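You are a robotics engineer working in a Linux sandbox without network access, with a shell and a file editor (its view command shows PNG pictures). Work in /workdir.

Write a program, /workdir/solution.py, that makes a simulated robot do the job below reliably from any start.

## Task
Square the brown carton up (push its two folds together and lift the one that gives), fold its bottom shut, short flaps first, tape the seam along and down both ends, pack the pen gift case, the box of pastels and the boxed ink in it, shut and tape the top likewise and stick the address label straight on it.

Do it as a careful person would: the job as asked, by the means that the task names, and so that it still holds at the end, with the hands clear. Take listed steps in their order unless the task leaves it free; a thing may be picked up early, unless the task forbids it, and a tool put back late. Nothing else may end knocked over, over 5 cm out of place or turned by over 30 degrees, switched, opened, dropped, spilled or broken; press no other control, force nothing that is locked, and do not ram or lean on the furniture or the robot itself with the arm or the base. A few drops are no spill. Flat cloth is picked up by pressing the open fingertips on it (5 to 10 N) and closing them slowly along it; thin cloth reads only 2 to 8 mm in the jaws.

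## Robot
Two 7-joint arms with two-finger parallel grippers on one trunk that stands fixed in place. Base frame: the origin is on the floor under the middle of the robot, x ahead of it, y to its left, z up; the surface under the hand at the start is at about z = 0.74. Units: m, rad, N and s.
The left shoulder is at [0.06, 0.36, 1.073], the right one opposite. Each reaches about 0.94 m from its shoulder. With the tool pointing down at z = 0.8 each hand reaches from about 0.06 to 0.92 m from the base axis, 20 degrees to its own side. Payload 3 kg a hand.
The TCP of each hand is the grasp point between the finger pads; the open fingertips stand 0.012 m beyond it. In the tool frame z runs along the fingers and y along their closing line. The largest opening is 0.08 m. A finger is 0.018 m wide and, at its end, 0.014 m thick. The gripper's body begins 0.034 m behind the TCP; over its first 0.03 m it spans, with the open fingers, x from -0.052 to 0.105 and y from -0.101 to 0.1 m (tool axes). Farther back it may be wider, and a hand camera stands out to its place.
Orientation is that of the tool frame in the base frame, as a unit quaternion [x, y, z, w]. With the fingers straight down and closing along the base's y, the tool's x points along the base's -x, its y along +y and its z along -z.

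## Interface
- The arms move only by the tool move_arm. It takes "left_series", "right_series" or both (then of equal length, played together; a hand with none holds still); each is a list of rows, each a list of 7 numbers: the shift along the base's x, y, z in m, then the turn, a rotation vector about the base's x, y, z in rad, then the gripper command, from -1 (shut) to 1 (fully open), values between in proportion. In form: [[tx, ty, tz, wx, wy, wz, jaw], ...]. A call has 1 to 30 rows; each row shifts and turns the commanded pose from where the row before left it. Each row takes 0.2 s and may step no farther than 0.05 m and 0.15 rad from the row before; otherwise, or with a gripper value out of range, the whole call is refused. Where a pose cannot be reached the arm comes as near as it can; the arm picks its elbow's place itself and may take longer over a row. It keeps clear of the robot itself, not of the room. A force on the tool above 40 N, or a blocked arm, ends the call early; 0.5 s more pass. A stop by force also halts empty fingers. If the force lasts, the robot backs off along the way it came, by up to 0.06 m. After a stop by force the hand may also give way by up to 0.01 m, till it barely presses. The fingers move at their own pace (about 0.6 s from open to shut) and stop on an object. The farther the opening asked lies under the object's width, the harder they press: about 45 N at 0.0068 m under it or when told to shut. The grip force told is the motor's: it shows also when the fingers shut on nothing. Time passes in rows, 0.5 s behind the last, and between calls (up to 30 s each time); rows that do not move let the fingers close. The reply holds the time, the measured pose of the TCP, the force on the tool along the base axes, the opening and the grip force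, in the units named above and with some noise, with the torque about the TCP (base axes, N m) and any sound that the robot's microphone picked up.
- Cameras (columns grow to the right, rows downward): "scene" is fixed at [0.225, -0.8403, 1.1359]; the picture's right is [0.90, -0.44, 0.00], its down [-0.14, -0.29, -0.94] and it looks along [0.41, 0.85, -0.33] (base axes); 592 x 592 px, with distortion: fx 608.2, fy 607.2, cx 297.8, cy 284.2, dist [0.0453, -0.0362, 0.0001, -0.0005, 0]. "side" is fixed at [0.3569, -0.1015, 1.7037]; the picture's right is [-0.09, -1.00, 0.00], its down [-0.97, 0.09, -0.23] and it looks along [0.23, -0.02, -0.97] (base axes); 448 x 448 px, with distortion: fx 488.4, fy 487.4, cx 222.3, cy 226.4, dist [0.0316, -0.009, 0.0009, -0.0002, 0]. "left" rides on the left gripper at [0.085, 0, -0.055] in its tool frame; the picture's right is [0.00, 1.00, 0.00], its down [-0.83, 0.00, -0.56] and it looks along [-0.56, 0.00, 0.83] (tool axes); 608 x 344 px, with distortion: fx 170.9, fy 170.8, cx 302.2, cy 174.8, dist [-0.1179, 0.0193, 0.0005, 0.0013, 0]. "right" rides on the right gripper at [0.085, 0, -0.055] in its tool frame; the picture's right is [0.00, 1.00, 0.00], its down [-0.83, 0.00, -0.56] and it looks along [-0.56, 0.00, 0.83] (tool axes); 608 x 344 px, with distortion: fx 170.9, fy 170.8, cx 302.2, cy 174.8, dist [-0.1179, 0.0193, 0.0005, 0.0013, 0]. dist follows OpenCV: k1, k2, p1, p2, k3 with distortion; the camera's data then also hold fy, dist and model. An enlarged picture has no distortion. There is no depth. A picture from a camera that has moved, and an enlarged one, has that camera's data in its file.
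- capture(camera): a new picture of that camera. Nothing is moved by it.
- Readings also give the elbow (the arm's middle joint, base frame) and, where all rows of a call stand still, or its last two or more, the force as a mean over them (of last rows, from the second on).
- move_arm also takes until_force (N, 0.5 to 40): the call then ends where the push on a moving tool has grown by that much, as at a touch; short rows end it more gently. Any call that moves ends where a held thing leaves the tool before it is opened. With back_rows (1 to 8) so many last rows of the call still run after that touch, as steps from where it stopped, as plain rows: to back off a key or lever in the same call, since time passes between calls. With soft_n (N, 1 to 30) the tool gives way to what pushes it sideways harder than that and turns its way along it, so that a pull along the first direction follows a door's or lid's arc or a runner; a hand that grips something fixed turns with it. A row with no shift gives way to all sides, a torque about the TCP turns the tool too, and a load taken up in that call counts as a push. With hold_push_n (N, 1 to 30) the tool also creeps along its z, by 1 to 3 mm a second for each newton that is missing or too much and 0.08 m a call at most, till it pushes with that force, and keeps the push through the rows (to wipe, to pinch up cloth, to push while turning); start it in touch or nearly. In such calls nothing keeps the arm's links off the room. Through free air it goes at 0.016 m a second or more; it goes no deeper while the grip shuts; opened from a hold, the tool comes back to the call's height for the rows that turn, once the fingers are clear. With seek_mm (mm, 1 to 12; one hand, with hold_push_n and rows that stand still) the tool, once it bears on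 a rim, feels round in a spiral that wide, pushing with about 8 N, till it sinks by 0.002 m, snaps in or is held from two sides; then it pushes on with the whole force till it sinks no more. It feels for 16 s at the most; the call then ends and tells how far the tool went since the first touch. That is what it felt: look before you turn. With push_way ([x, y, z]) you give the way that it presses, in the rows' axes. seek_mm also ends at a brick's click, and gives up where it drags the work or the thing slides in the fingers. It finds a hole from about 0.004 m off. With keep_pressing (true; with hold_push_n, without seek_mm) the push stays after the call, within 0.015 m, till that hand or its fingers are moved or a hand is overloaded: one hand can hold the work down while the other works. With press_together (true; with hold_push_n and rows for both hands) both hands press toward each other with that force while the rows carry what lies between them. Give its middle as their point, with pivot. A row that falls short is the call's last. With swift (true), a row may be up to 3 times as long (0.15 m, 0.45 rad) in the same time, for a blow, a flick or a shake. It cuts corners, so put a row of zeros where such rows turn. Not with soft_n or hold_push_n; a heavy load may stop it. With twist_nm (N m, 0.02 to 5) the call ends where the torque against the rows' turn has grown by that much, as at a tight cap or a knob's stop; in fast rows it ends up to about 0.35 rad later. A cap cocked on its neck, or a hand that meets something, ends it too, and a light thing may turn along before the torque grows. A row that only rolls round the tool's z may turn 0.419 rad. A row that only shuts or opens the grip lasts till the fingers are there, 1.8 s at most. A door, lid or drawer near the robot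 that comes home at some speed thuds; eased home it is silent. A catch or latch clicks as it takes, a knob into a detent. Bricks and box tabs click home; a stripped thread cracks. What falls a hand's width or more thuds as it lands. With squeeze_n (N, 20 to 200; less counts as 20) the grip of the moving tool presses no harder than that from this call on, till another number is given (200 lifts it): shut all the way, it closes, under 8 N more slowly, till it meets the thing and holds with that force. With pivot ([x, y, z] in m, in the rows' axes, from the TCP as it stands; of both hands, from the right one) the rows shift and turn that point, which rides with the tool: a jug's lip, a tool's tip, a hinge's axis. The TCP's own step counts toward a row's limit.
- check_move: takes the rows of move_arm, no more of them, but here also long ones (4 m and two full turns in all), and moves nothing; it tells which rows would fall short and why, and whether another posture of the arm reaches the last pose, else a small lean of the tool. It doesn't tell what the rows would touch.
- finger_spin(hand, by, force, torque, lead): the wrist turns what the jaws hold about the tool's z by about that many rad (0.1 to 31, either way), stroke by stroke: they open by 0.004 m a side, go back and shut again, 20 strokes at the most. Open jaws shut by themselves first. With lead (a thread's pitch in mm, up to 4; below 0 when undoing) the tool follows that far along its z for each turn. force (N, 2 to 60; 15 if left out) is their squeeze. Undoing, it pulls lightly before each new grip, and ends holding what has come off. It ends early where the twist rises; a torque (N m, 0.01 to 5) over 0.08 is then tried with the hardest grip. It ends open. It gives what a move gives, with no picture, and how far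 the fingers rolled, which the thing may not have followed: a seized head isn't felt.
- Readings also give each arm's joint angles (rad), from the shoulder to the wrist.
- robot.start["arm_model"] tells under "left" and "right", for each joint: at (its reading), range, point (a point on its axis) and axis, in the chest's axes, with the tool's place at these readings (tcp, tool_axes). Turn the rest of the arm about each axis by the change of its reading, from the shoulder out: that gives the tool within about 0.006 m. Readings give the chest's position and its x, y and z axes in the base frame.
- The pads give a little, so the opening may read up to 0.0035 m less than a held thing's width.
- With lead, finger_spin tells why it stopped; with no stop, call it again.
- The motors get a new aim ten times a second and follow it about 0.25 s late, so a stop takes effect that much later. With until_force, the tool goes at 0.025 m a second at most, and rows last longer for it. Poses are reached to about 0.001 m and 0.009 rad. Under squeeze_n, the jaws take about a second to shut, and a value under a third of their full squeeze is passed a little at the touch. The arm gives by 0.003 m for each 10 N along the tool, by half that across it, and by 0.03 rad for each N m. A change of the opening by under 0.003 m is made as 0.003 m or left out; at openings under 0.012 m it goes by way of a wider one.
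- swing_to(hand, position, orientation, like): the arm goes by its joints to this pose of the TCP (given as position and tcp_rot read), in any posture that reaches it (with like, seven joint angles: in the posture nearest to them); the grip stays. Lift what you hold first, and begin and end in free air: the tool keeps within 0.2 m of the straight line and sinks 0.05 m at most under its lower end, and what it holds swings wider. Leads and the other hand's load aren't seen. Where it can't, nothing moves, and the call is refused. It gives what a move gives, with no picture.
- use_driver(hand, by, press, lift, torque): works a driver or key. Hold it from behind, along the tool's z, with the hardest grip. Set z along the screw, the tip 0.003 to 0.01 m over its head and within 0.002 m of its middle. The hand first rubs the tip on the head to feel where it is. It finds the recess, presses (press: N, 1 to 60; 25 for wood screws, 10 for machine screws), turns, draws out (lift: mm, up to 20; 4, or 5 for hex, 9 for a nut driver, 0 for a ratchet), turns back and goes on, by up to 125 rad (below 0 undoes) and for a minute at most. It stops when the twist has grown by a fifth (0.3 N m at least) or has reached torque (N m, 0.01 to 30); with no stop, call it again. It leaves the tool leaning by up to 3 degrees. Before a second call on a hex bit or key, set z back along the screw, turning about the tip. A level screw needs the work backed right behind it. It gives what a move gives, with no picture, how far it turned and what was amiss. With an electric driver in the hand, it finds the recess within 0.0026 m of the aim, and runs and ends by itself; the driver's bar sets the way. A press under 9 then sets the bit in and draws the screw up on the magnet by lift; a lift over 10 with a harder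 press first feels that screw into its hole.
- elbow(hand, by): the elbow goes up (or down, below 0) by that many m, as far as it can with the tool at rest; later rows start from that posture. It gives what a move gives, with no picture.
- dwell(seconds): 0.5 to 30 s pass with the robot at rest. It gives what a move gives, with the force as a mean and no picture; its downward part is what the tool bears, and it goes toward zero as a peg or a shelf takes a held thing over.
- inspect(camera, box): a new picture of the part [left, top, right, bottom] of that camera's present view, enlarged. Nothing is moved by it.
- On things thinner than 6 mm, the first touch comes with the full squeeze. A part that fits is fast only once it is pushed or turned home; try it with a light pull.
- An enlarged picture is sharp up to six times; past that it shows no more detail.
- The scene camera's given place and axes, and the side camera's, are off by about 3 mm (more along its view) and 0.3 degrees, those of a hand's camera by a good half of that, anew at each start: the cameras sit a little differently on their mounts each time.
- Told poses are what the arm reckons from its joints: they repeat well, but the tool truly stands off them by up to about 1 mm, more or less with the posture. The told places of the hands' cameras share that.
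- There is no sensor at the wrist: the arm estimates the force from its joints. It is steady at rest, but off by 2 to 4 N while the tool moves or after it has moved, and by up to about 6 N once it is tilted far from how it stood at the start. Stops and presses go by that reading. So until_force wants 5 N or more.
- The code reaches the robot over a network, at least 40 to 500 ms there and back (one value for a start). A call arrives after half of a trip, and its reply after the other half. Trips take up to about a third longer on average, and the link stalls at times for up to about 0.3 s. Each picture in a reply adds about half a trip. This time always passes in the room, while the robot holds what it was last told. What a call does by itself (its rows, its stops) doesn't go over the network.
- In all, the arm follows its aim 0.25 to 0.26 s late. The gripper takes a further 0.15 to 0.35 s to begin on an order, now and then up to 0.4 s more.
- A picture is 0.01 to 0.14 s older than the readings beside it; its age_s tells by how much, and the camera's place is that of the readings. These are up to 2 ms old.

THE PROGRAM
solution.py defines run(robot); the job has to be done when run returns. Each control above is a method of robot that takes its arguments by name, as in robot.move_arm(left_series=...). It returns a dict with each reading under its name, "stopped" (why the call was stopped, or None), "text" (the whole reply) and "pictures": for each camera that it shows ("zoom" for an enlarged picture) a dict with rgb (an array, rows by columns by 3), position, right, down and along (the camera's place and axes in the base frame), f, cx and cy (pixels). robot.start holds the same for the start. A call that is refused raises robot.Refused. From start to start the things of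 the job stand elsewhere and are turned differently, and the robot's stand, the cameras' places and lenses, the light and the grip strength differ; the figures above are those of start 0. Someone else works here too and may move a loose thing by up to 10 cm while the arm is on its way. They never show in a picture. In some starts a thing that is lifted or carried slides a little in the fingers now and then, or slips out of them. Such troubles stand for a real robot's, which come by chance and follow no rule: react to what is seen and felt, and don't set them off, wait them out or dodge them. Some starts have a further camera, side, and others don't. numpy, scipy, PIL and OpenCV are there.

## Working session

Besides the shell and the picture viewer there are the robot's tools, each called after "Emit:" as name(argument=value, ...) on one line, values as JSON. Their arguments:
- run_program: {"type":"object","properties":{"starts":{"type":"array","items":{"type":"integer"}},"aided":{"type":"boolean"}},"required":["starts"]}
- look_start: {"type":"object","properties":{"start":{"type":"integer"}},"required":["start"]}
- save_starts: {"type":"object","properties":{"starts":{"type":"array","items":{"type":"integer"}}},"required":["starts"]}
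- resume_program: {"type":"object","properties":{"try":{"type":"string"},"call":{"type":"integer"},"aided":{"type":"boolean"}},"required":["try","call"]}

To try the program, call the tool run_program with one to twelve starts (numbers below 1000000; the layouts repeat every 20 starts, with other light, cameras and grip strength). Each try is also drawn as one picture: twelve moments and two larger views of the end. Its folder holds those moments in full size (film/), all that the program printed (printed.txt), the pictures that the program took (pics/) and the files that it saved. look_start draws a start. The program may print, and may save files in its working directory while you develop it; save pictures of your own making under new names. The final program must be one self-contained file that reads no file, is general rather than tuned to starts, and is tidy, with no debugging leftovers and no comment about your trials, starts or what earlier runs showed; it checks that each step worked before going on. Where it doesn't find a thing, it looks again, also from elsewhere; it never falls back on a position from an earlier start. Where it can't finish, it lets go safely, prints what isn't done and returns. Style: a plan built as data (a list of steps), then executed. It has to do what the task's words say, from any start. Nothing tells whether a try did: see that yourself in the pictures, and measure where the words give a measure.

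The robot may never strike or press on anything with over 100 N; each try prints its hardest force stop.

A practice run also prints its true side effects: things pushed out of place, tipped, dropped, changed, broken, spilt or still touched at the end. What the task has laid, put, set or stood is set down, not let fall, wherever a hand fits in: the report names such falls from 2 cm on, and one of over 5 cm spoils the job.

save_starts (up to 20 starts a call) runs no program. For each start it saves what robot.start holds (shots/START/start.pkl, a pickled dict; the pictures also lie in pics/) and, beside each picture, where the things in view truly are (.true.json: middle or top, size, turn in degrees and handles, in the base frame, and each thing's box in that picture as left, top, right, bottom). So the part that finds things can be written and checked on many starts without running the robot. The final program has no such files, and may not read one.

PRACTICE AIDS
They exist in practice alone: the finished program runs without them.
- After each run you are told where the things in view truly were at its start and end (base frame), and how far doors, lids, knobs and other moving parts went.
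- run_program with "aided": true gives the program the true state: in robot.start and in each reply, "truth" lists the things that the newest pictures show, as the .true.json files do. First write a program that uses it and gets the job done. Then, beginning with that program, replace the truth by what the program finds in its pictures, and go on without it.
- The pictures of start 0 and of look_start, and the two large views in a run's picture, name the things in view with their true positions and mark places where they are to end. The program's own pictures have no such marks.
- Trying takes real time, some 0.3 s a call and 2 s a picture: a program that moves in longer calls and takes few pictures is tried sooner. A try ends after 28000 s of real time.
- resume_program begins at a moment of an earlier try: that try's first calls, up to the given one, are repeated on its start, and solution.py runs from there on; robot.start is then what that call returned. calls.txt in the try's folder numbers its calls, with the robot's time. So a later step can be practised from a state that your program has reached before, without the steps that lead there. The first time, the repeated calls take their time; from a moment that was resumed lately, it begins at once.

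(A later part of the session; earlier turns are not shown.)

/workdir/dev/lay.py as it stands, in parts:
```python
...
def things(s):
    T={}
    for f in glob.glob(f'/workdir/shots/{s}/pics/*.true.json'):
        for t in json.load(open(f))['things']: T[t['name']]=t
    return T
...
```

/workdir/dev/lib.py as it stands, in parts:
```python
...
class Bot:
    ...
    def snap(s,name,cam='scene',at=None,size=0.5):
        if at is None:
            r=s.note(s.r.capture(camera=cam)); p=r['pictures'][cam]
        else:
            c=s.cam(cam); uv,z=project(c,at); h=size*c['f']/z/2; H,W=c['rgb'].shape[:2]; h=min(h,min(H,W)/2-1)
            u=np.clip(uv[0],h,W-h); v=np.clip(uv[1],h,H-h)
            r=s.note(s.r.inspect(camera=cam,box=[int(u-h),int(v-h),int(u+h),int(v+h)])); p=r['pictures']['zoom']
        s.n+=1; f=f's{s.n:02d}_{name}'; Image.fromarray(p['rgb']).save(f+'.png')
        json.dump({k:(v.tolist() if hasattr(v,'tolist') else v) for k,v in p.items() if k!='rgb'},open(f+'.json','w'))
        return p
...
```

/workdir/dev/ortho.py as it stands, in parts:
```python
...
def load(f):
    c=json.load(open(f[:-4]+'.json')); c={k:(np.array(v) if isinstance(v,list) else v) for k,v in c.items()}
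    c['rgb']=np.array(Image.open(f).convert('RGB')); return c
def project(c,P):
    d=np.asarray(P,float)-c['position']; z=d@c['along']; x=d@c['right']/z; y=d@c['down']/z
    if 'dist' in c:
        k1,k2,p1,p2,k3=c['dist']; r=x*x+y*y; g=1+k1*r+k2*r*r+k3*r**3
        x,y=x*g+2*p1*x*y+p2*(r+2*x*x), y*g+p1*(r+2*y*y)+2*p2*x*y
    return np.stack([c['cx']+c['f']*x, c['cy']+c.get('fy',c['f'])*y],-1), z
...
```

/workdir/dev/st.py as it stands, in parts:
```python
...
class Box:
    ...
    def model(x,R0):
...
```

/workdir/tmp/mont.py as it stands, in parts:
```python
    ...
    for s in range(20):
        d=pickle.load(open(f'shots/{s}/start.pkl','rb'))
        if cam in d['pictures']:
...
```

View /workdir/tmp/v.png

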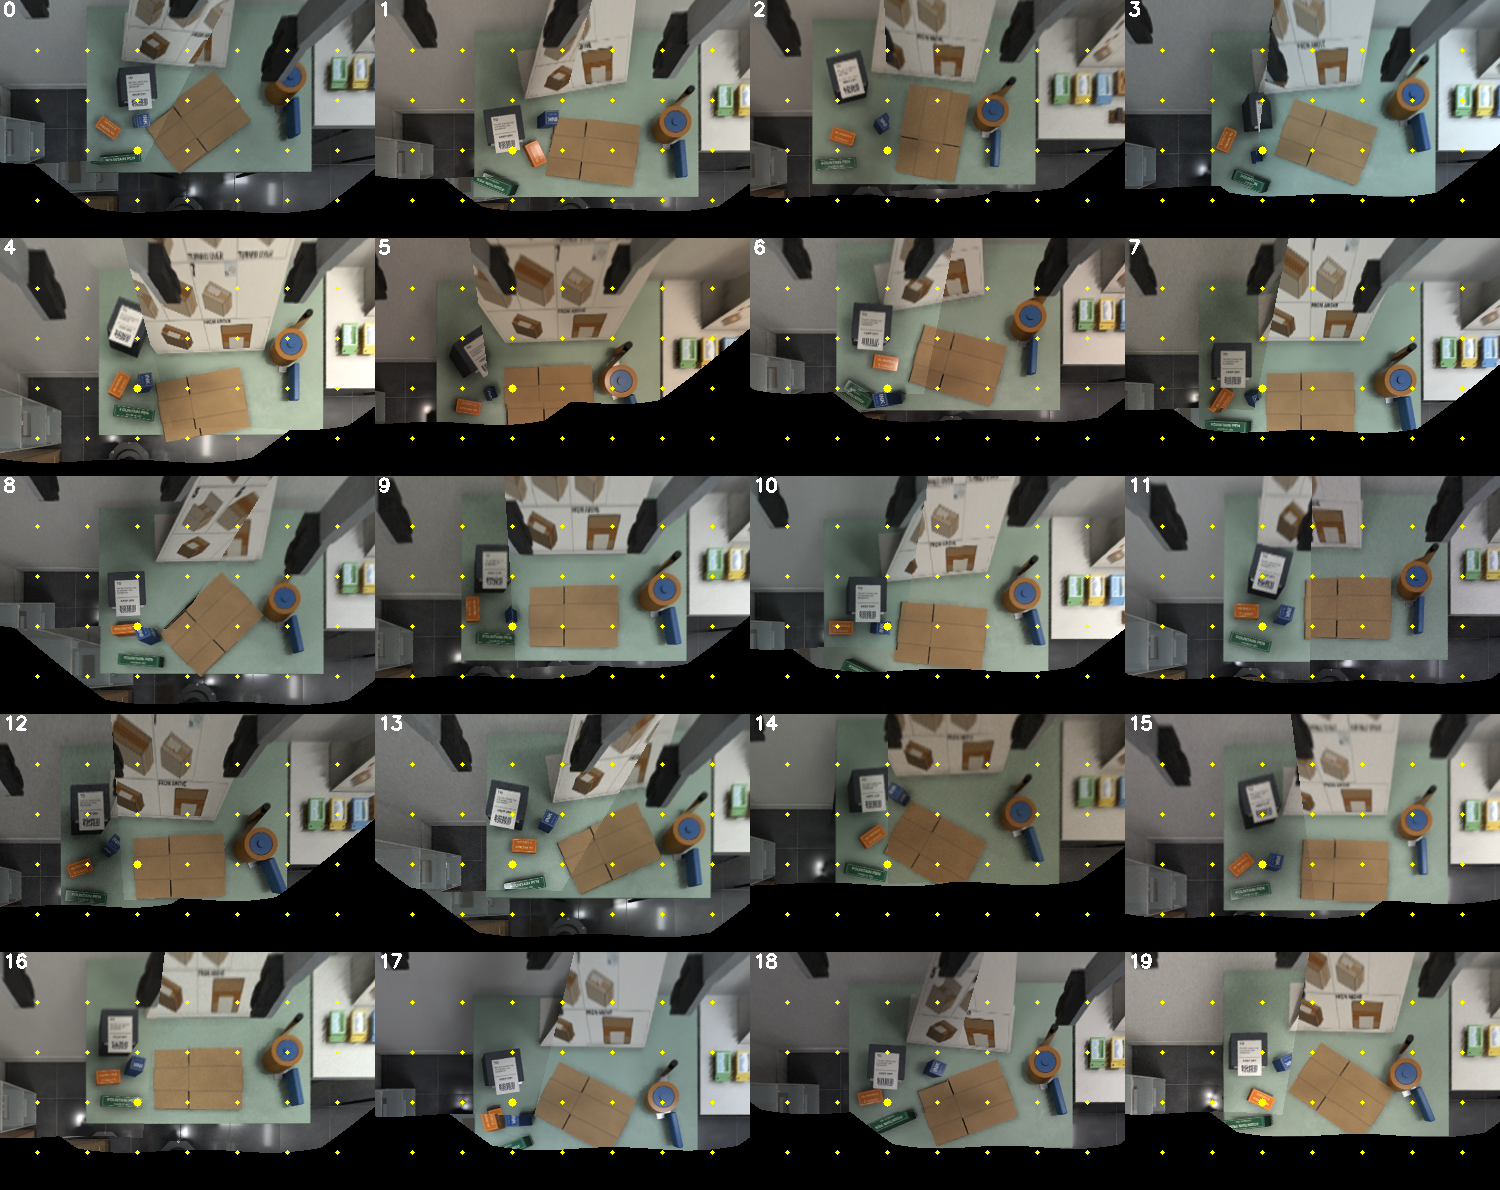

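```bash
cd /workdir; ls runs/093_start15/pics | head -8; cat > tmp/col.py <<'E'
import sys,pickle; sys.path.insert(0,'/workdir/dev')
from lay import things; from ortho import load,project
import numpy as np,cv2
np.set_printoptions(precision=2,suppress=True,linewidth=200)
rows={}
for s in range(20):
    T=things(s)
    for cam in('left','right'):
        c=load(f'shots/{s}/pics/000_{cam}.png'); im=cv2.GaussianBlur(c['rgb'].astype('f4'),(0,0),0.7)+2
        f=np.dstack([np.log(im[...,0]/im[...,1]),np.log(im[...,1]/im[...,2]),np.log(im.mean(2))])
        g=(f[...,0]<-0.08)&(f[...,1]>0.02)&(f[...,0]>-0.45)&(f[...,2]>3.8); t=np.median(f[g],0)
        rows.setdefault('table',[]).append(t); rows.setdefault('table sd',[]).append(f[g].std(0))
        rows.setdefault('hand',[]).append(np.median(f[-12:,250:350].reshape(-1,3),0)-t)
        for n,du in(('brown carton',(0,0)),('pen gift case',(0.068,0)),('box of pastels',(0.038,0)),('boxed ink',(0.018,0.0)),('address label',(0.03,0.02)),('label feeder',(0.05,0))):
            if n not in T: continue
            o=T[n]; a=np.radians(o['yaw']); P=np.array(o['centre'])+[du[0]*np.cos(a)-du[1]*np.sin(a),du[0]*np.sin(a)+du[1]*np.cos(a),o['size'][2]/2 if n!='brown carton' else 0.008]
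            uv,z=project(c,P); d=P-c['position']
            if np.hypot(*d[:2])<0.8*-d[2] and 5<uv[1]<230: u,v=uv.round().astype(int); rows.setdefault(n,[]).append(np.median(f[v-1:v+2,u-1:u+2].reshape(-1,3),0)-t)
for n,r in rows.items(): print(n,len(r),*np.percentile(r,[0,15,50,85,100],axis=0).T)
E
python3 tmp/col.py; cat runs/093_start15/pics/$(ls runs/093_start15/pics | grep zoom.json | head -1); python3 - <<'E'
import sys; sys.path.insert(0,'/workdir/dev')
from lay import things
for n,t in things(15).items():
    if 'flap' not in n and 'wall' not in n: print({k:v for k,v in t.items() if k!='box'})
E
```

```text
571_scene.json
571_scene.png
572_right.json
572_right.png
575_zoom.json
575_zoom.png
577_zoom.json
577_zoom.png
table 40 [-0.19 -0.15 -0.12 -0.09 -0.08] [0.03 0.06 0.1  0.15 0.43] [3.82 4.5  4.79 4.93 5.04]
table sd 40 [0.   0.01 0.04 0.05 0.1 ] [0.   0.02 0.03 0.04 0.08] [0.   0.21 0.24 0.28 0.39]
hand 40 [0.09 0.1  0.12 0.13 0.25] [-0.31 -0.11 -0.09 -0.07  0.  ] [-0.49 -0.35 -0.25 -0.01  0.58]
brown carton 21 [0.32 0.33 0.33 0.42 0.47] [-0.    0.2   0.23  0.24  0.25] [-0.41 -0.23 -0.19 -0.05  0.4 ]
pen gift case 13 [-0.57 -0.52 -0.45 -0.14  0.02] [-0.06  0.02  0.15  0.17  0.18] [-0.93 -0.89 -0.71 -0.27  0.05]
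box of pastels 19 [0.34 0.57 0.7  0.76 0.85] [0.01 0.54 0.71 0.88 0.93] [-0.57 -0.44 -0.2   0.22  0.71]
boxed ink 14 [-0.29 -0.19 -0.09 -0.05  0.04] [-0.59 -0.52 -0.43 -0.36 -0.34] [-0.72 -0.65 -0.45 -0.14  0.12]
address label 10 [0.11 0.12 0.12 0.13 0.15] [-0.09 -0.07 -0.06 -0.05 -0.05] [0.24 0.27 0.36 0.53 0.86]
label feeder 10 [0.03 0.04 0.06 0.09 0.1 ] [-0.19 -0.17 -0.16 -0.16 -0.15] [-0.97 -0.89 -0.76 -0.64 -0.32]
{"position": [-0.0538, -1.2021, 1.2159], "right": [0.8753, -0.4836, 0.0], "down": [-0.1456, -0.2636, -0.9536], "along": [0.4611, 0.8347, -0.3012], "f": 2363.6, "cx": 275.0, "cy": 325.4, "age_s": 0.029}{'name': 'brown carton', 'centre': [0.477, -0.254, 0.742], 'size': [0.21, 0.096, 0.004], 'yaw': -92.0, 'tilt': 0, 'foot_top_z': [0.74, 0.743]}
{'name': 'pen gift case', 'centre': [0.391, 0.054, 0.753], 'size': [0.155, 0.042, 0.026], 'yaw': -81.0, 'tilt': 0, 'foot_top_z': [0.74, 0.766]}
{'name': 'brown carton inside', 'top': [0.435, -0.253, 0.813], 'size': [0.198, 0.128], 'yaw': -92.0}
{'name': 'box of pastels', 'centre': [0.493, 0.088, 0.752], 'size': [0.092, 0.052, 0.024], 'yaw': -50.0, 'tilt': 0, 'foot_top_z': [0.74, 0.764]}
{'name': 'boxed ink', 'centre': [0.499, -0.033, 0.766], 'size': [0.048, 0.048, 0.052], 'yaw': 167.0, 'tilt': 0, 'foot_top_z': [0.74, 0.792]}
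{'name': 'address label', 'centre': [0.676, 0.021, 0.815], 'size': [0.076, 0.114, 0.0], 'yaw': -76.0, 'tilt': 0, 'foot_top_z': [0.814, 0.816]}
{'name': 'blue tape gun', 'centre': [0.609, -0.6, 0.769], 'size': [0.307, 0.125, 0.058], 'yaw': 2.0, 'tilt': 0, 'foot_top_z': [0.74, 0.798], 'handles': [[0.516, -0.621, 0.769]]}
{'name': 'label feeder', 'centre': [0.702, 0.027, 0.777], 'size': [0.12, 0.118, 0.075], 'yaw': -76.0, 'tilt': 0, 'foot_top_z': [0.74, 0.815]}
{'name': 'carton leaflet', 'centre': [0.791, -0.285, 0.873], 'size': [0.42, 0.193, 0.265], 'yaw': -90.0, 'tilt': 0, 'foot_top_z': [0.74, 1.005]}
```

```bash
mkdir -p /workdir/src; cd /workdir; cat > src/a_base.py <<'E'
"""Square up a flat carton, fold and tape its bottom, pack it, tape its top and label it.

The job is a list of steps (PLAN, at the end of this file). Each step looks with the hand
cameras, fits a model of the thing to its outline, moves, and checks what came of it.
Lengths are in metres and angles in degrees unless a name says otherwise.
"""
from collections import namedtuple
from itertools import product

import cv2
import numpy as np
from scipy.spatial.transform import Rotation

# ---------------------------------------------------------------- sizes

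TABLE = 0.74                                # height of the table top
BOARD = 0.0032                              # thickness of the card
LENGTH, WIDTH, FLAP = 0.21, 0.14, 0.07      # of the carton, inside
HALF_L, HALF_W = LENGTH / 2 + BOARD, WIDTH / 2 + BOARD
LONG_HINGE, SHORT_HINGE = 0.048, 0.0445     # from the carton's middle to the flaps' creases
SHUT_END, OPEN_END = LONG_HINGE + BOARD / 2, LONG_HINGE + FLAP
FLAT_HALF = (LENGTH + WIDTH) / 2
GOODS = {"pen case": (0.155, 0.042, 0.026), "pastels": (0.092, 0.052, 0.024), "ink": (0.048, 0.048, 0.052)}
FEEDER = (0.118, 0.12, 0.075)
LABEL = (0.114, 0.076)
LEAFLET = (0.193, 0.42, 0.265)              # it leans back from its foot
HANDS = ("left", "right")
SHOULDER = {"left": np.array([0.06, 0.36, 1.073]), "right": np.array([0.06, -0.36, 1.073])}
X, Y, Z = np.eye(3)


class Trouble(Exception):
    """A step did not do what it should."""


# ---------------------------------------------------------------- geometry

Pose = namedtuple("Pose", "p R width", defaults=(None, None))  # of a hand; None keeps the value


def vec(*values):
    return np.array(values, float)


def cos(angle):
    return np.cos(np.radians(angle))


def sin(angle):
    return np.sin(np.radians(angle))


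def bearing(way):
    return np.degrees(np.arctan2(way[1], way[0]))


def nearest(angle, reference, period=360):
    """The equivalent of an angle that lies nearest to the reference."""
    return angle + period * round((reference - angle) / period)


def turn(axis, angle):
    return Rotation.from_rotvec(axis * np.radians(angle)).as_matrix()


def tool(fingers, camera):
    """The tool's axes from the way the fingers point and the side the camera is on."""
    return np.stack([camera, np.cross(fingers, camera), fingers], 1)


def down(camera_bearing):
    return tool(-Z, vec(cos(camera_bearing), sin(camera_bearing), 0))


def touching(point, R, offset, width=None):
    """The pose that brings a point of the hand (offset, tool axes) to a point in space."""
    return Pose(point - R @ vec(*offset), R, width)


def shifted(pose, shift):
    return pose._replace(p=pose.p + shift)


class Spot(namedtuple("Spot", "x y yaw")):
    """A frame on the table top. Things and hand poses are described in such frames."""

    @property
    def R(self):
        return turn(Z, self.yaw)

    def world(self, points):
        return np.asarray(points) @ self.R.T + (self.x, self.y, TABLE)

    def local(self, points):
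        return (np.asarray(points) - (self.x, self.y, TABLE)) @ self.R

    def pose(self, pose):
        return Pose(self.world(pose.p), None if pose.R is None else self.R @ pose.R, pose.width)

    def moved(self, along=0.0, across=0.0, yaw=0.0):
        return Spot(*self.world([along, across, 0])[:2], self.yaw + yaw)

    def toward(self, other, share):
        return Spot(*(np.array(self) + share * (np.array(other) - np.array(self))))

    def distance(self, other):
        return np.hypot(self.x - other.x, self.y - other.y)


def quad(corner, side_a, side_b):
    return np.array([corner, corner + side_a, corner + side_a + side_b, corner + side_b])


def block(low, high):
    """The faces of a box with these opposite corners."""
    low, sides = vec(*low), np.diag(vec(*high) - vec(*low))
    return np.array([quad(low + far * sides[i], sides[i - 1], sides[i - 2]) for i in range(3) for far in (0, 1)])


def standing(size):
    return block((-size[0] / 2, -size[1] / 2, 0), (size[0] / 2, size[1] / 2, size[2]))


def disc(middle, radius):
    rim = [vec(*middle) + radius * vec(cos(a), sin(a), 0) for a in np.arange(0, 361, 22.5)]
    return np.array([[vec(*middle), *rim[i:i + 3]] for i in range(0, 16, 2)])


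def carton_faces(upper, lower, skew=90):
    """The carton's outer faces about its middle, length along x.

    upper and lower give the flaps' angles (0 open, 90 shut) on the walls at -y, +y, -x and +x.
    """
    across, outward = vec(cos(skew), sin(skew), 0), vec(sin(skew), -cos(skew), 0)
    walls = [(-WIDTH / 2 * across, -Y, X * LENGTH, LONG_HINGE), (WIDTH / 2 * across, Y, X * LENGTH, LONG_HINGE),
             (-LENGTH / 2 * X, -outward, across * WIDTH, SHORT_HINGE), (LENGTH / 2 * X, outward, across * WIDTH, SHORT_HINGE)]
    faces = []
    for (middle, out, side, hinge), *angles in zip(walls, upper, lower):
        whole = side * (1 + 2 * BOARD / np.linalg.norm(side))
        faces.append(quad(middle + BOARD * out - whole / 2 - LONG_HINGE * Z, whole, 2 * LONG_HINGE * Z))
        for end, angle in zip((Z, -Z), angles):
            crease = middle + hinge * end + BOARD / 2 * (out + cos(angle) * out + sin(angle) * end)
            faces.append(quad(crease - side / 2, side, FLAP * (cos(angle) * end - sin(angle) * out)))
    return np.array(faces)


def resting(faces):
    return faces - faces[..., 2].min() * Z


OPEN, SHUT = (0, 0, 0, 0), (90, 90, 90, 90)
FLAT_FACES = block((-FLAT_HALF - 0.001, -OPEN_END, 0.001), (FLAT_HALF + 0.001, OPEN_END, 0.008))


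def lying_carton(skew):
    return resting(carton_faces(OPEN, OPEN, skew) @ turn(X, 90).T)


# The tape gun, in a frame on its handle: x toward the roller, y toward the blade.
GUN_HEIGHT = 0.029                          # of the handle's axis when the gun lies on the table
GUN_ROLLER = vec(0.234, -0.039, 0)
GUN_GRIP = Pose(vec(0.06, 0, 0), tool(-Z, -X))
GUN_HANDLE = ((-0.055, -0.011, 0.012), (0.073, 0.011, 0.046))
GUN_BLUE = np.concatenate([block(*GUN_HANDLE), disc((0.13, 0.023, 0.056), 0.036)])
E
cat > src/b_vision.py <<'E'


# ---------------------------------------------------------------- vision

# Colours are log(R/G), log(G/B) and log(brightness), less those of the table.
# Each thing has a test for its pixels and a direction in which it stands out at its outline.
Colour = namedtuple("Colour", "test contrast")
BROWN = Colour(lambda r, b, v: (r > 0.22) & (r < 0.58) & (b > 0.05) & (b < 0.6), vec(1, 0.5, 0))
ORANGE = Colour(lambda r, b, v: (r > 0.52) & (b > 0.42), vec(0.5, 0.5, 0))
GREEN = Colour(lambda r, b, v: (r < -0.17) & (b > -0.1) & (v < -0.15), vec(-0.5, 0.1, -0.3))
BLUE = Colour(lambda r, b, v: (b + r < -0.36) & (b < -0.22), vec(-0.4, -0.8, -0.1))
DARK = Colour(lambda r, b, v: (abs(r - 0.05) < 0.12) & (abs(b + 0.17) < 0.12) & (v < -0.3), vec(0.6, -0.8, -0.3))
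WHITE = Colour(lambda r, b, v: (abs(r - 0.13) < 0.08) & (abs(b + 0.06) < 0.12) & (v > 0.1), vec(0, 0, 0.5))
TABLE_GREEN = Colour(lambda r, b, v: (0.4 * b - 0.6 * r > -0.05) & (abs(r) < 0.17), vec(-1.8, 1.2, 0))
GOODS_COLOUR = {"pen case": GREEN, "pastels": ORANGE, "ink": BLUE}


def sample(image, pixels):
    """An image's values at these (column, row) places; 0 outside it."""
    flat = pixels.reshape(len(pixels), -1, 2).astype("f4")
    values = cv2.remap(image, flat, None, cv2.INTER_LINEAR)
    return values.reshape(pixels.shape[:-1] + image.shape[2:])


class View:
    """A picture with its lens distortion taken out, as colours relative to the table's."""
    F, SIZE = 200.0, (700, 460)

    def __init__(self, picture, table_colour=None, hidden=()):
        self.position = vec(*picture["position"])
        self.axes = np.array([picture["right"], picture["down"], picture["along"]], float)
        self.centre = vec(*self.SIZE) / 2
        lens = np.array([[picture["f"], 0, picture["cx"]], [0, picture.get("fy", picture["f"]), picture["cy"]], [0, 0, 1]])
        plain = np.array([[self.F, 0, self.centre[0]], [0, self.F, self.centre[1]], [0, 0, 1]])
        maps = cv2.initUndistortRectifyMap(lens, vec(*picture.get("dist", [0] * 5)), None, plain, self.SIZE, cv2.CV_32FC2)[0]
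        rgb = cv2.GaussianBlur(np.asarray(picture["rgb"], "f4"), (0, 0), 0.6) + 2
        logs = np.log(cv2.remap(rgb, maps, None, cv2.INTER_LINEAR, borderMode=cv2.BORDER_REPLICATE))
        colours = np.dstack([logs[..., 0] - logs[..., 1], logs[..., 1] - logs[..., 2], logs.mean(2)])
        self.valid = cv2.erode(cv2.remap(np.ones(rgb.shape[:2], "u1"), maps, None, cv2.INTER_NEAREST), np.ones((5, 5)))
        for ball in hidden:
            depth = (ball[:3] - self.position) @ self.axes[2]
            if depth > ball[3]:
                middle = self.project(ball[:3]).clip(-9999, 9999)
                cv2.circle(self.valid, middle.astype(int), int(1.25 * self.F * ball[3] / depth), 0, -1)
        self.table_colour = self.find_table_colour(colours) if table_colour is None else table_colour
        self.colours = (colours - self.table_colour).astype("f4")

    def find_table_colour(self, colours):
        r, b, v = colours[self.valid > 0].T
        green = np.where(v > np.percentile(v, 35), 0.4 * b - 0.6 * r, -1)
        chosen = (green > np.percentile(green, 85)) & (green < np.percentile(green, 97))
        return np.median([r[chosen], b[chosen], v[chosen]], axis=1)

    def project(self, points):
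        seen = (points - self.position) @ self.axes.T
        return self.centre + self.F * seen[..., :2] / np.maximum(seen[..., 2:], 0.01)

    def mask(self, colour):
        smooth = cv2.GaussianBlur(self.colours, (0, 0), 0.8)
        return (colour.test(*np.moveaxis(smooth, 2, 0)) & (self.valid > 0)).astype("f4")

    def silhouette(self, faces):
        image = np.zeros(self.valid.shape, "u1")
        for corners in self.project(faces):
            cv2.fillConvexPoly(image, np.round(16 * corners.clip(-9999, 9999)).astype("i4"), 1, shift=4)
        return image

    def outline_errors(self, faces_now, faces_nudged, colour, reach):
        """For points on the model's outline: how far the picture's edge lies outside it (pixels),
        how that changes with each nudge, how clear the edge is and how much outline the point stands for."""
        shares = np.linspace(0.06, 0.94, 10)[:, None]

        def along_edges(faces):
            corners = self.project(faces)[:, :, None]
            return (corners + shares * (np.roll(corners, -1, 1) - corners)).reshape(-1, len(shares), 2)

        points = along_edges(faces_now)
        run = points[:, -1] - points[:, 0]
        length = np.linalg.norm(run, axis=1) + 1e-9
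        normal = np.repeat(run[:, ::-1] * (1, -1) / length[:, None], len(shares), 0)
        points, length = points.reshape(-1, 2), np.repeat(length, len(shares))
        sides = sample(self.silhouette(faces_now), points[:, None] + normal[:, None] * vec(-2, 2)[:, None]).astype(int)
        normal *= (sides[:, :1] - sides[:, 1:])
        seen = sample(self.valid, points[:, None] + normal[:, None] * vec(-3, 3)[:, None]).min(1)
        keep = (sides[:, 0] != sides[:, 1]) & (seen > 0) & (length > 2)
        if keep.sum() < 8:
            return None
        points, normal = points[keep], normal[keep]
        offsets = np.arange(-reach - 1.5, reach + 1.6, 0.5)
        profile = sample((self.colours @ colour.contrast).astype("f4"), points[:, None] + normal[:, None] * offsets[:, None])
        drop, offsets = profile[:, :-4] - profile[:, 4:], offsets[2:-2]
        best = np.argmax((np.minimum(drop, 0.25) + 0.1 * drop) * np.exp(-0.4 * (offsets / reach) ** 2), 1)
        peak = np.maximum(drop, 1e-6) ** 2 * (abs(offsets - offsets[best, None]) < 1.6)
        slopes = [((along_edges(faces).reshape(-1, 2)[keep] - points) * normal).sum(1) for faces in faces_nudged]
        clearness = np.clip(drop[np.arange(len(best)), best] / 0.1, 0, 1) ** 2
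        return peak @ offsets / peak.sum(1), np.stack(slopes, 1), clearness, np.minimum(length[keep], 120) / 60


Fit = namedtuple("Fit", "spot extra score")


def fit(views, model, colour, spot, extra=(), reaches=(12, 8, 5, 3, 2, 2)):
    """Move a model (its faces, as a function of some angles) till its outline lies on the pictures' edges.

    The score is the share of the outline that found an edge.
    """
    values = vec(*spot, *extra)
    nudges = vec(0.001, 0.001, 0.5, *[1] * len(extra))
    start, score = values.copy(), 0.0

    def faces(numbers):
        return Spot(*numbers[:3]).world(model(*numbers[3:]))

    for reach in reaches:
        now, nudged = faces(values), [faces(values + nudge) for nudge in np.diag(nudges)]
        found = [view.outline_errors(now, nudged, colour, reach) for view in views]
        if not any(found):
            break
        error, slopes, clearness, share = (np.concatenate(part) for part in zip(*filter(None, found)))
        hold = np.diag([0.002] * 3 + [0.02] * len(extra))
        step = np.zeros(len(values))
        for scale in (reach, reach / 2, reach / 3):
            weight = clearness * share / (1 + ((error - slopes @ step) / scale) ** 2) ** 2
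            step = np.linalg.solve(slopes.T * weight @ slopes + hold, slopes.T * weight @ error - hold @ ((values - start) / nudges))
        values += step * nudges
        score = np.average(clearness * (abs(error - slopes @ step) < 1.6), weights=share)
    return Fit(Spot(*values[:3]), values[3:], score)


class TopView:
    """The views laid onto a level plane, as a map of the space before the robot."""
    CELL = 0.003
    XS, YS = np.arange(0.15, 1.1, CELL), np.arange(-0.95, 0.55, CELL)

    def __init__(self, views, height):
        grid = np.dstack([*np.meshgrid(self.XS, self.YS, indexing="ij"), np.full((len(self.XS), len(self.YS)), TABLE + height)])
        self.views, self.pixels = views, [view.project(grid) for view in views]
        slant = np.array([np.hypot(*np.moveaxis(grid - view.position, 2, 0)[:2]) for view in views])
        slant[np.array([sample(view.valid, pixels) for view, pixels in zip(views, self.pixels)]) == 0] = 9
        self.steepest = slant.argmin(0)

    def mask(self, colour, any_view=False):
        masks = np.array([sample(view.mask(colour), pixels) > 0.5 for view, pixels in zip(self.views, self.pixels)])
        return (masks.any(0) if any_view else np.take_along_axis(masks, self.steepest[None], 0)[0]).astype("u1")

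    def patches(self, colour, close=3, thin=2, any_view=False):
        """The (x, y) points of each patch of a colour, the largest first."""
        mask = cv2.morphologyEx(self.mask(colour, any_view), cv2.MORPH_CLOSE, np.ones((close, close)))
        count, labels, stats, _ = cv2.connectedComponentsWithStats(cv2.morphologyEx(mask, cv2.MORPH_OPEN, np.ones((thin, thin))))
        order = 1 + np.argsort(-stats[1:, cv2.CC_STAT_AREA])[:12]
        return [np.argwhere(labels == i) * self.CELL + (self.XS[0], self.YS[0]) for i in order]


def rectangle(points):
    """The smallest rectangle round the points: its spot (x along the longer side) and its sides."""
    middle, sides, yaw = cv2.minAreaRect(points.astype("f4"))
    return Spot(*middle, yaw if sides[0] >= sides[1] else yaw + 90), sorted(sides, reverse=True)
E
cat > dev/mk.py <<'E'
import glob
def source(): return ''.join(open(f).read() for f in sorted(glob.glob('/workdir/src/[a-z]_*.py')))
def load():
    import types,sys; m=types.ModuleType('S'); sys.modules['S']=m; src=source(); open('/workdir/tmp/S_all.py','w').write(src); exec(compile(src,'/workdir/tmp/S_all.py','exec'),m.__dict__); return m
E
cat > tmp/t1.py <<'E'
import sys,pickle; sys.path.insert(0,'/workdir/dev')
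import mk,numpy as np,cv2; S=mk.load(); from S import *
tiles=[]
for s in range(20):
    d=pickle.load(open(f'shots/{s}/start.pkl','rb')); vs=[View(d['pictures'][h]) for h in HANDS]
    t=TopView(vs,0); im=np.zeros(t.steepest.shape+(3,),'u1')
    for c,col in((TABLE_GREEN,(90,130,90)),(WHITE,(255,255,255)),(DARK,(90,60,110)),(BROWN,(150,100,40)),(ORANGE,(255,120,0)),(GREEN,(0,255,0)),(BLUE,(0,80,255))): im[t.mask(c)>0]=col
    im=np.ascontiguousarray(im[::-1,::-1][:,50:]); im=cv2.resize(im,None,fx=0.75,fy=0.75,interpolation=cv2.INTER_AREA); cv2.putText(im,str(s),(3,15),0,0.6,(255,255,0),2); tiles.append(im)
cv2.imwrite('tmp/v.png',np.vstack([np.hstack(tiles[i:i+4]) for i in range(0,20,4)])[...,::-1])
E
python3 tmp/t1.py
```

```text
(no output)
```

View /workdir/tmp/v.png

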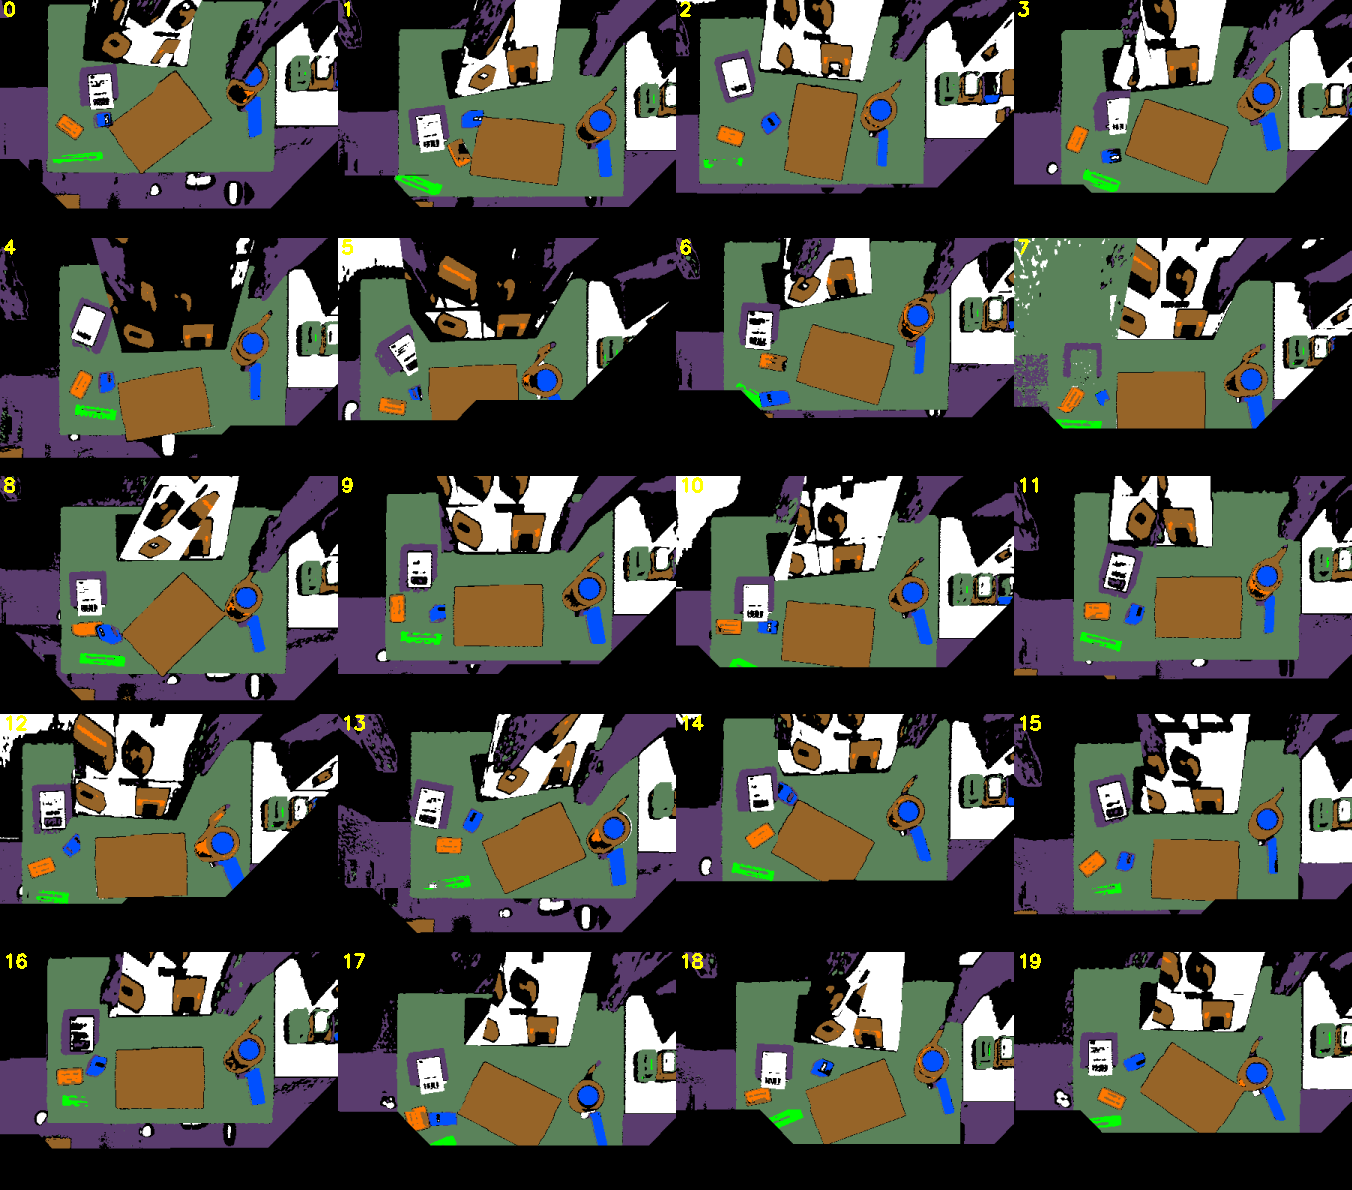

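```bash
cd /workdir; ls; ls dev src tmp | head -100; cat src/a_base.py
```

```text
dev
pics
runs
shots
solution.py
src
start0
tmp
dev:
__pycache__
arm.py
clear.py
lay.py
lib.py
mk.py
ortho.py
see
st.py
tile.py

src:
a_base.py
b_vision.py

tmp:
S_all.py
col.py
ik1.py
ik2.py
k2.py
ks.py
ks2.py
m_right.png
m_scene.png
m_side.png
mont.py
ortho.py
t1.py
tile.py
v.png
w.png
"""Square up a flat carton, fold and tape its bottom, pack it, tape its top and label it.

The job is a list of steps (PLAN, at the end of this file). Each step looks with the hand
cameras, fits a model of the thing to its outline, moves, and checks what came of it.
Lengths are in metres and angles in degrees unless a name says otherwise.
"""
from collections import namedtuple
from itertools import product

import cv2
import numpy as np
from scipy.spatial.transform import Rotation

# ---------------------------------------------------------------- sizes

TABLE = 0.74                                # height of the table top
BOARD = 0.0032                              # thickness of the card
LENGTH, WIDTH, FLAP = 0.21, 0.14, 0.07      # of the carton, inside
HALF_L, HALF_W = LENGTH / 2 + BOARD, WIDTH / 2 + BOARD
LONG_HINGE, SHORT_HINGE = 0.048, 0.0445     # from the carton's middle to the flaps' creases
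SHUT_END, OPEN_END = LONG_HINGE + BOARD / 2, LONG_HINGE + FLAP
FLAT_HALF = (LENGTH + WIDTH) / 2
GOODS = {"pen case": (0.155, 0.042, 0.026), "pastels": (0.092, 0.052, 0.024), "ink": (0.048, 0.048, 0.052)}
FEEDER = (0.118, 0.12, 0.075)
LABEL = (0.114, 0.076)
LEAFLET = (0.193, 0.42, 0.265)              # it leans back from its foot
HANDS = ("left", "right")
SHOULDER = {"left": np.array([0.06, 0.36, 1.073]), "right": np.array([0.06, -0.36, 1.073])}
X, Y, Z = np.eye(3)


class Trouble(Exception):
    """A step did not do what it should."""


# ---------------------------------------------------------------- geometry

Pose = namedtuple("Pose", "p R width", defaults=(None, None))  # of a hand; None keeps the value


def vec(*values):
    return np.array(values, float)


def cos(angle):
    return np.cos(np.radians(angle))


def sin(angle):
    return np.sin(np.radians(angle))


def bearing(way):
    return np.degrees(np.arctan2(way[1], way[0]))


def nearest(angle, reference, period=360):
    """The equivalent of an angle that lies nearest to the reference."""
    return angle + period * round((reference - angle) / period)


def turn(axis, angle):
    return Rotation.from_rotvec(axis * np.radians(angle)).as_matrix()


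def tool(fingers, camera):
    """The tool's axes from the way the fingers point and the side the camera is on."""
    return np.stack([camera, np.cross(fingers, camera), fingers], 1)


def down(camera_bearing):
    return tool(-Z, vec(cos(camera_bearing), sin(camera_bearing), 0))


def touching(point, R, offset, width=None):
    """The pose that brings a point of the hand (offset, tool axes) to a point in space."""
    return Pose(point - R @ vec(*offset), R, width)


def shifted(pose, shift):
    return pose._replace(p=pose.p + shift)


class Spot(namedtuple("Spot", "x y yaw")):
    """A frame on the table top. Things and hand poses are described in such frames."""

    @property
    def R(self):
        return turn(Z, self.yaw)

    def world(self, points):
        return np.asarray(points) @ self.R.T + (self.x, self.y, TABLE)

    def local(self, points):
        return (np.asarray(points) - (self.x, self.y, TABLE)) @ self.R

    def pose(self, pose):
        return Pose(self.world(pose.p), None if pose.R is None else self.R @ pose.R, pose.width)

    def moved(self, along=0.0, across=0.0, yaw=0.0):
        return Spot(*self.world([along, across, 0])[:2], self.yaw + yaw)

    def toward(self, other, share):
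        return Spot(*(np.array(self) + share * (np.array(other) - np.array(self))))

    def distance(self, other):
        return np.hypot(self.x - other.x, self.y - other.y)


def quad(corner, side_a, side_b):
    return np.array([corner, corner + side_a, corner + side_a + side_b, corner + side_b])


def block(low, high):
    """The faces of a box with these opposite corners."""
    low, sides = vec(*low), np.diag(vec(*high) - vec(*low))
    return np.array([quad(low + far * sides[i], sides[i - 1], sides[i - 2]) for i in range(3) for far in (0, 1)])


def standing(size):
    return block((-size[0] / 2, -size[1] / 2, 0), (size[0] / 2, size[1] / 2, size[2]))


def disc(middle, radius):
    rim = [vec(*middle) + radius * vec(cos(a), sin(a), 0) for a in np.arange(0, 361, 22.5)]
    return np.array([[vec(*middle), *rim[i:i + 3]] for i in range(0, 16, 2)])


def carton_faces(upper, lower, skew=90):
    """The carton's outer faces about its middle, length along x.

    upper and lower give the flaps' angles (0 open, 90 shut) on the walls at -y, +y, -x and +x.
    """
    across, outward = vec(cos(skew), sin(skew), 0), vec(sin(skew), -cos(skew), 0)
    walls = [(-WIDTH / 2 * across, -Y, X * LENGTH, LONG_HINGE), (WIDTH / 2 * across, Y, X * LENGTH, LONG_HINGE),
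             (-LENGTH / 2 * X, -outward, across * WIDTH, SHORT_HINGE), (LENGTH / 2 * X, outward, across * WIDTH, SHORT_HINGE)]
    faces = []
    for (middle, out, side, hinge), *angles in zip(walls, upper, lower):
        whole = side * (1 + 2 * BOARD / np.linalg.norm(side))
        faces.append(quad(middle + BOARD * out - whole / 2 - LONG_HINGE * Z, whole, 2 * LONG_HINGE * Z))
        for end, angle in zip((Z, -Z), angles):
            crease = middle + hinge * end + BOARD / 2 * (out + cos(angle) * out + sin(angle) * end)
            faces.append(quad(crease - side / 2, side, FLAP * (cos(angle) * end - sin(angle) * out)))
    return np.array(faces)


def resting(faces):
    return faces - faces[..., 2].min() * Z


OPEN, SHUT = (0, 0, 0, 0), (90, 90, 90, 90)
FLAT_FACES = block((-FLAT_HALF - 0.001, -OPEN_END, 0.001), (FLAT_HALF + 0.001, OPEN_END, 0.008))


def lying_carton(skew):
    return resting(carton_faces(OPEN, OPEN, skew) @ turn(X, 90).T)


# The tape gun, in a frame on its handle: x toward the roller, y toward the blade.
GUN_HEIGHT = 0.029                          # of the handle's axis when the gun lies on the table
GUN_ROLLER = vec(0.234, -0.039, 0)
GUN_GRIP = Pose(vec(0.06, 0, 0), tool(-Z, -X))
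GUN_HANDLE = ((-0.055, -0.011, 0.012), (0.073, 0.011, 0.046))
GUN_BLUE = np.concatenate([block(*GUN_HANDLE), disc((0.13, 0.023, 0.056), 0.036)])
```

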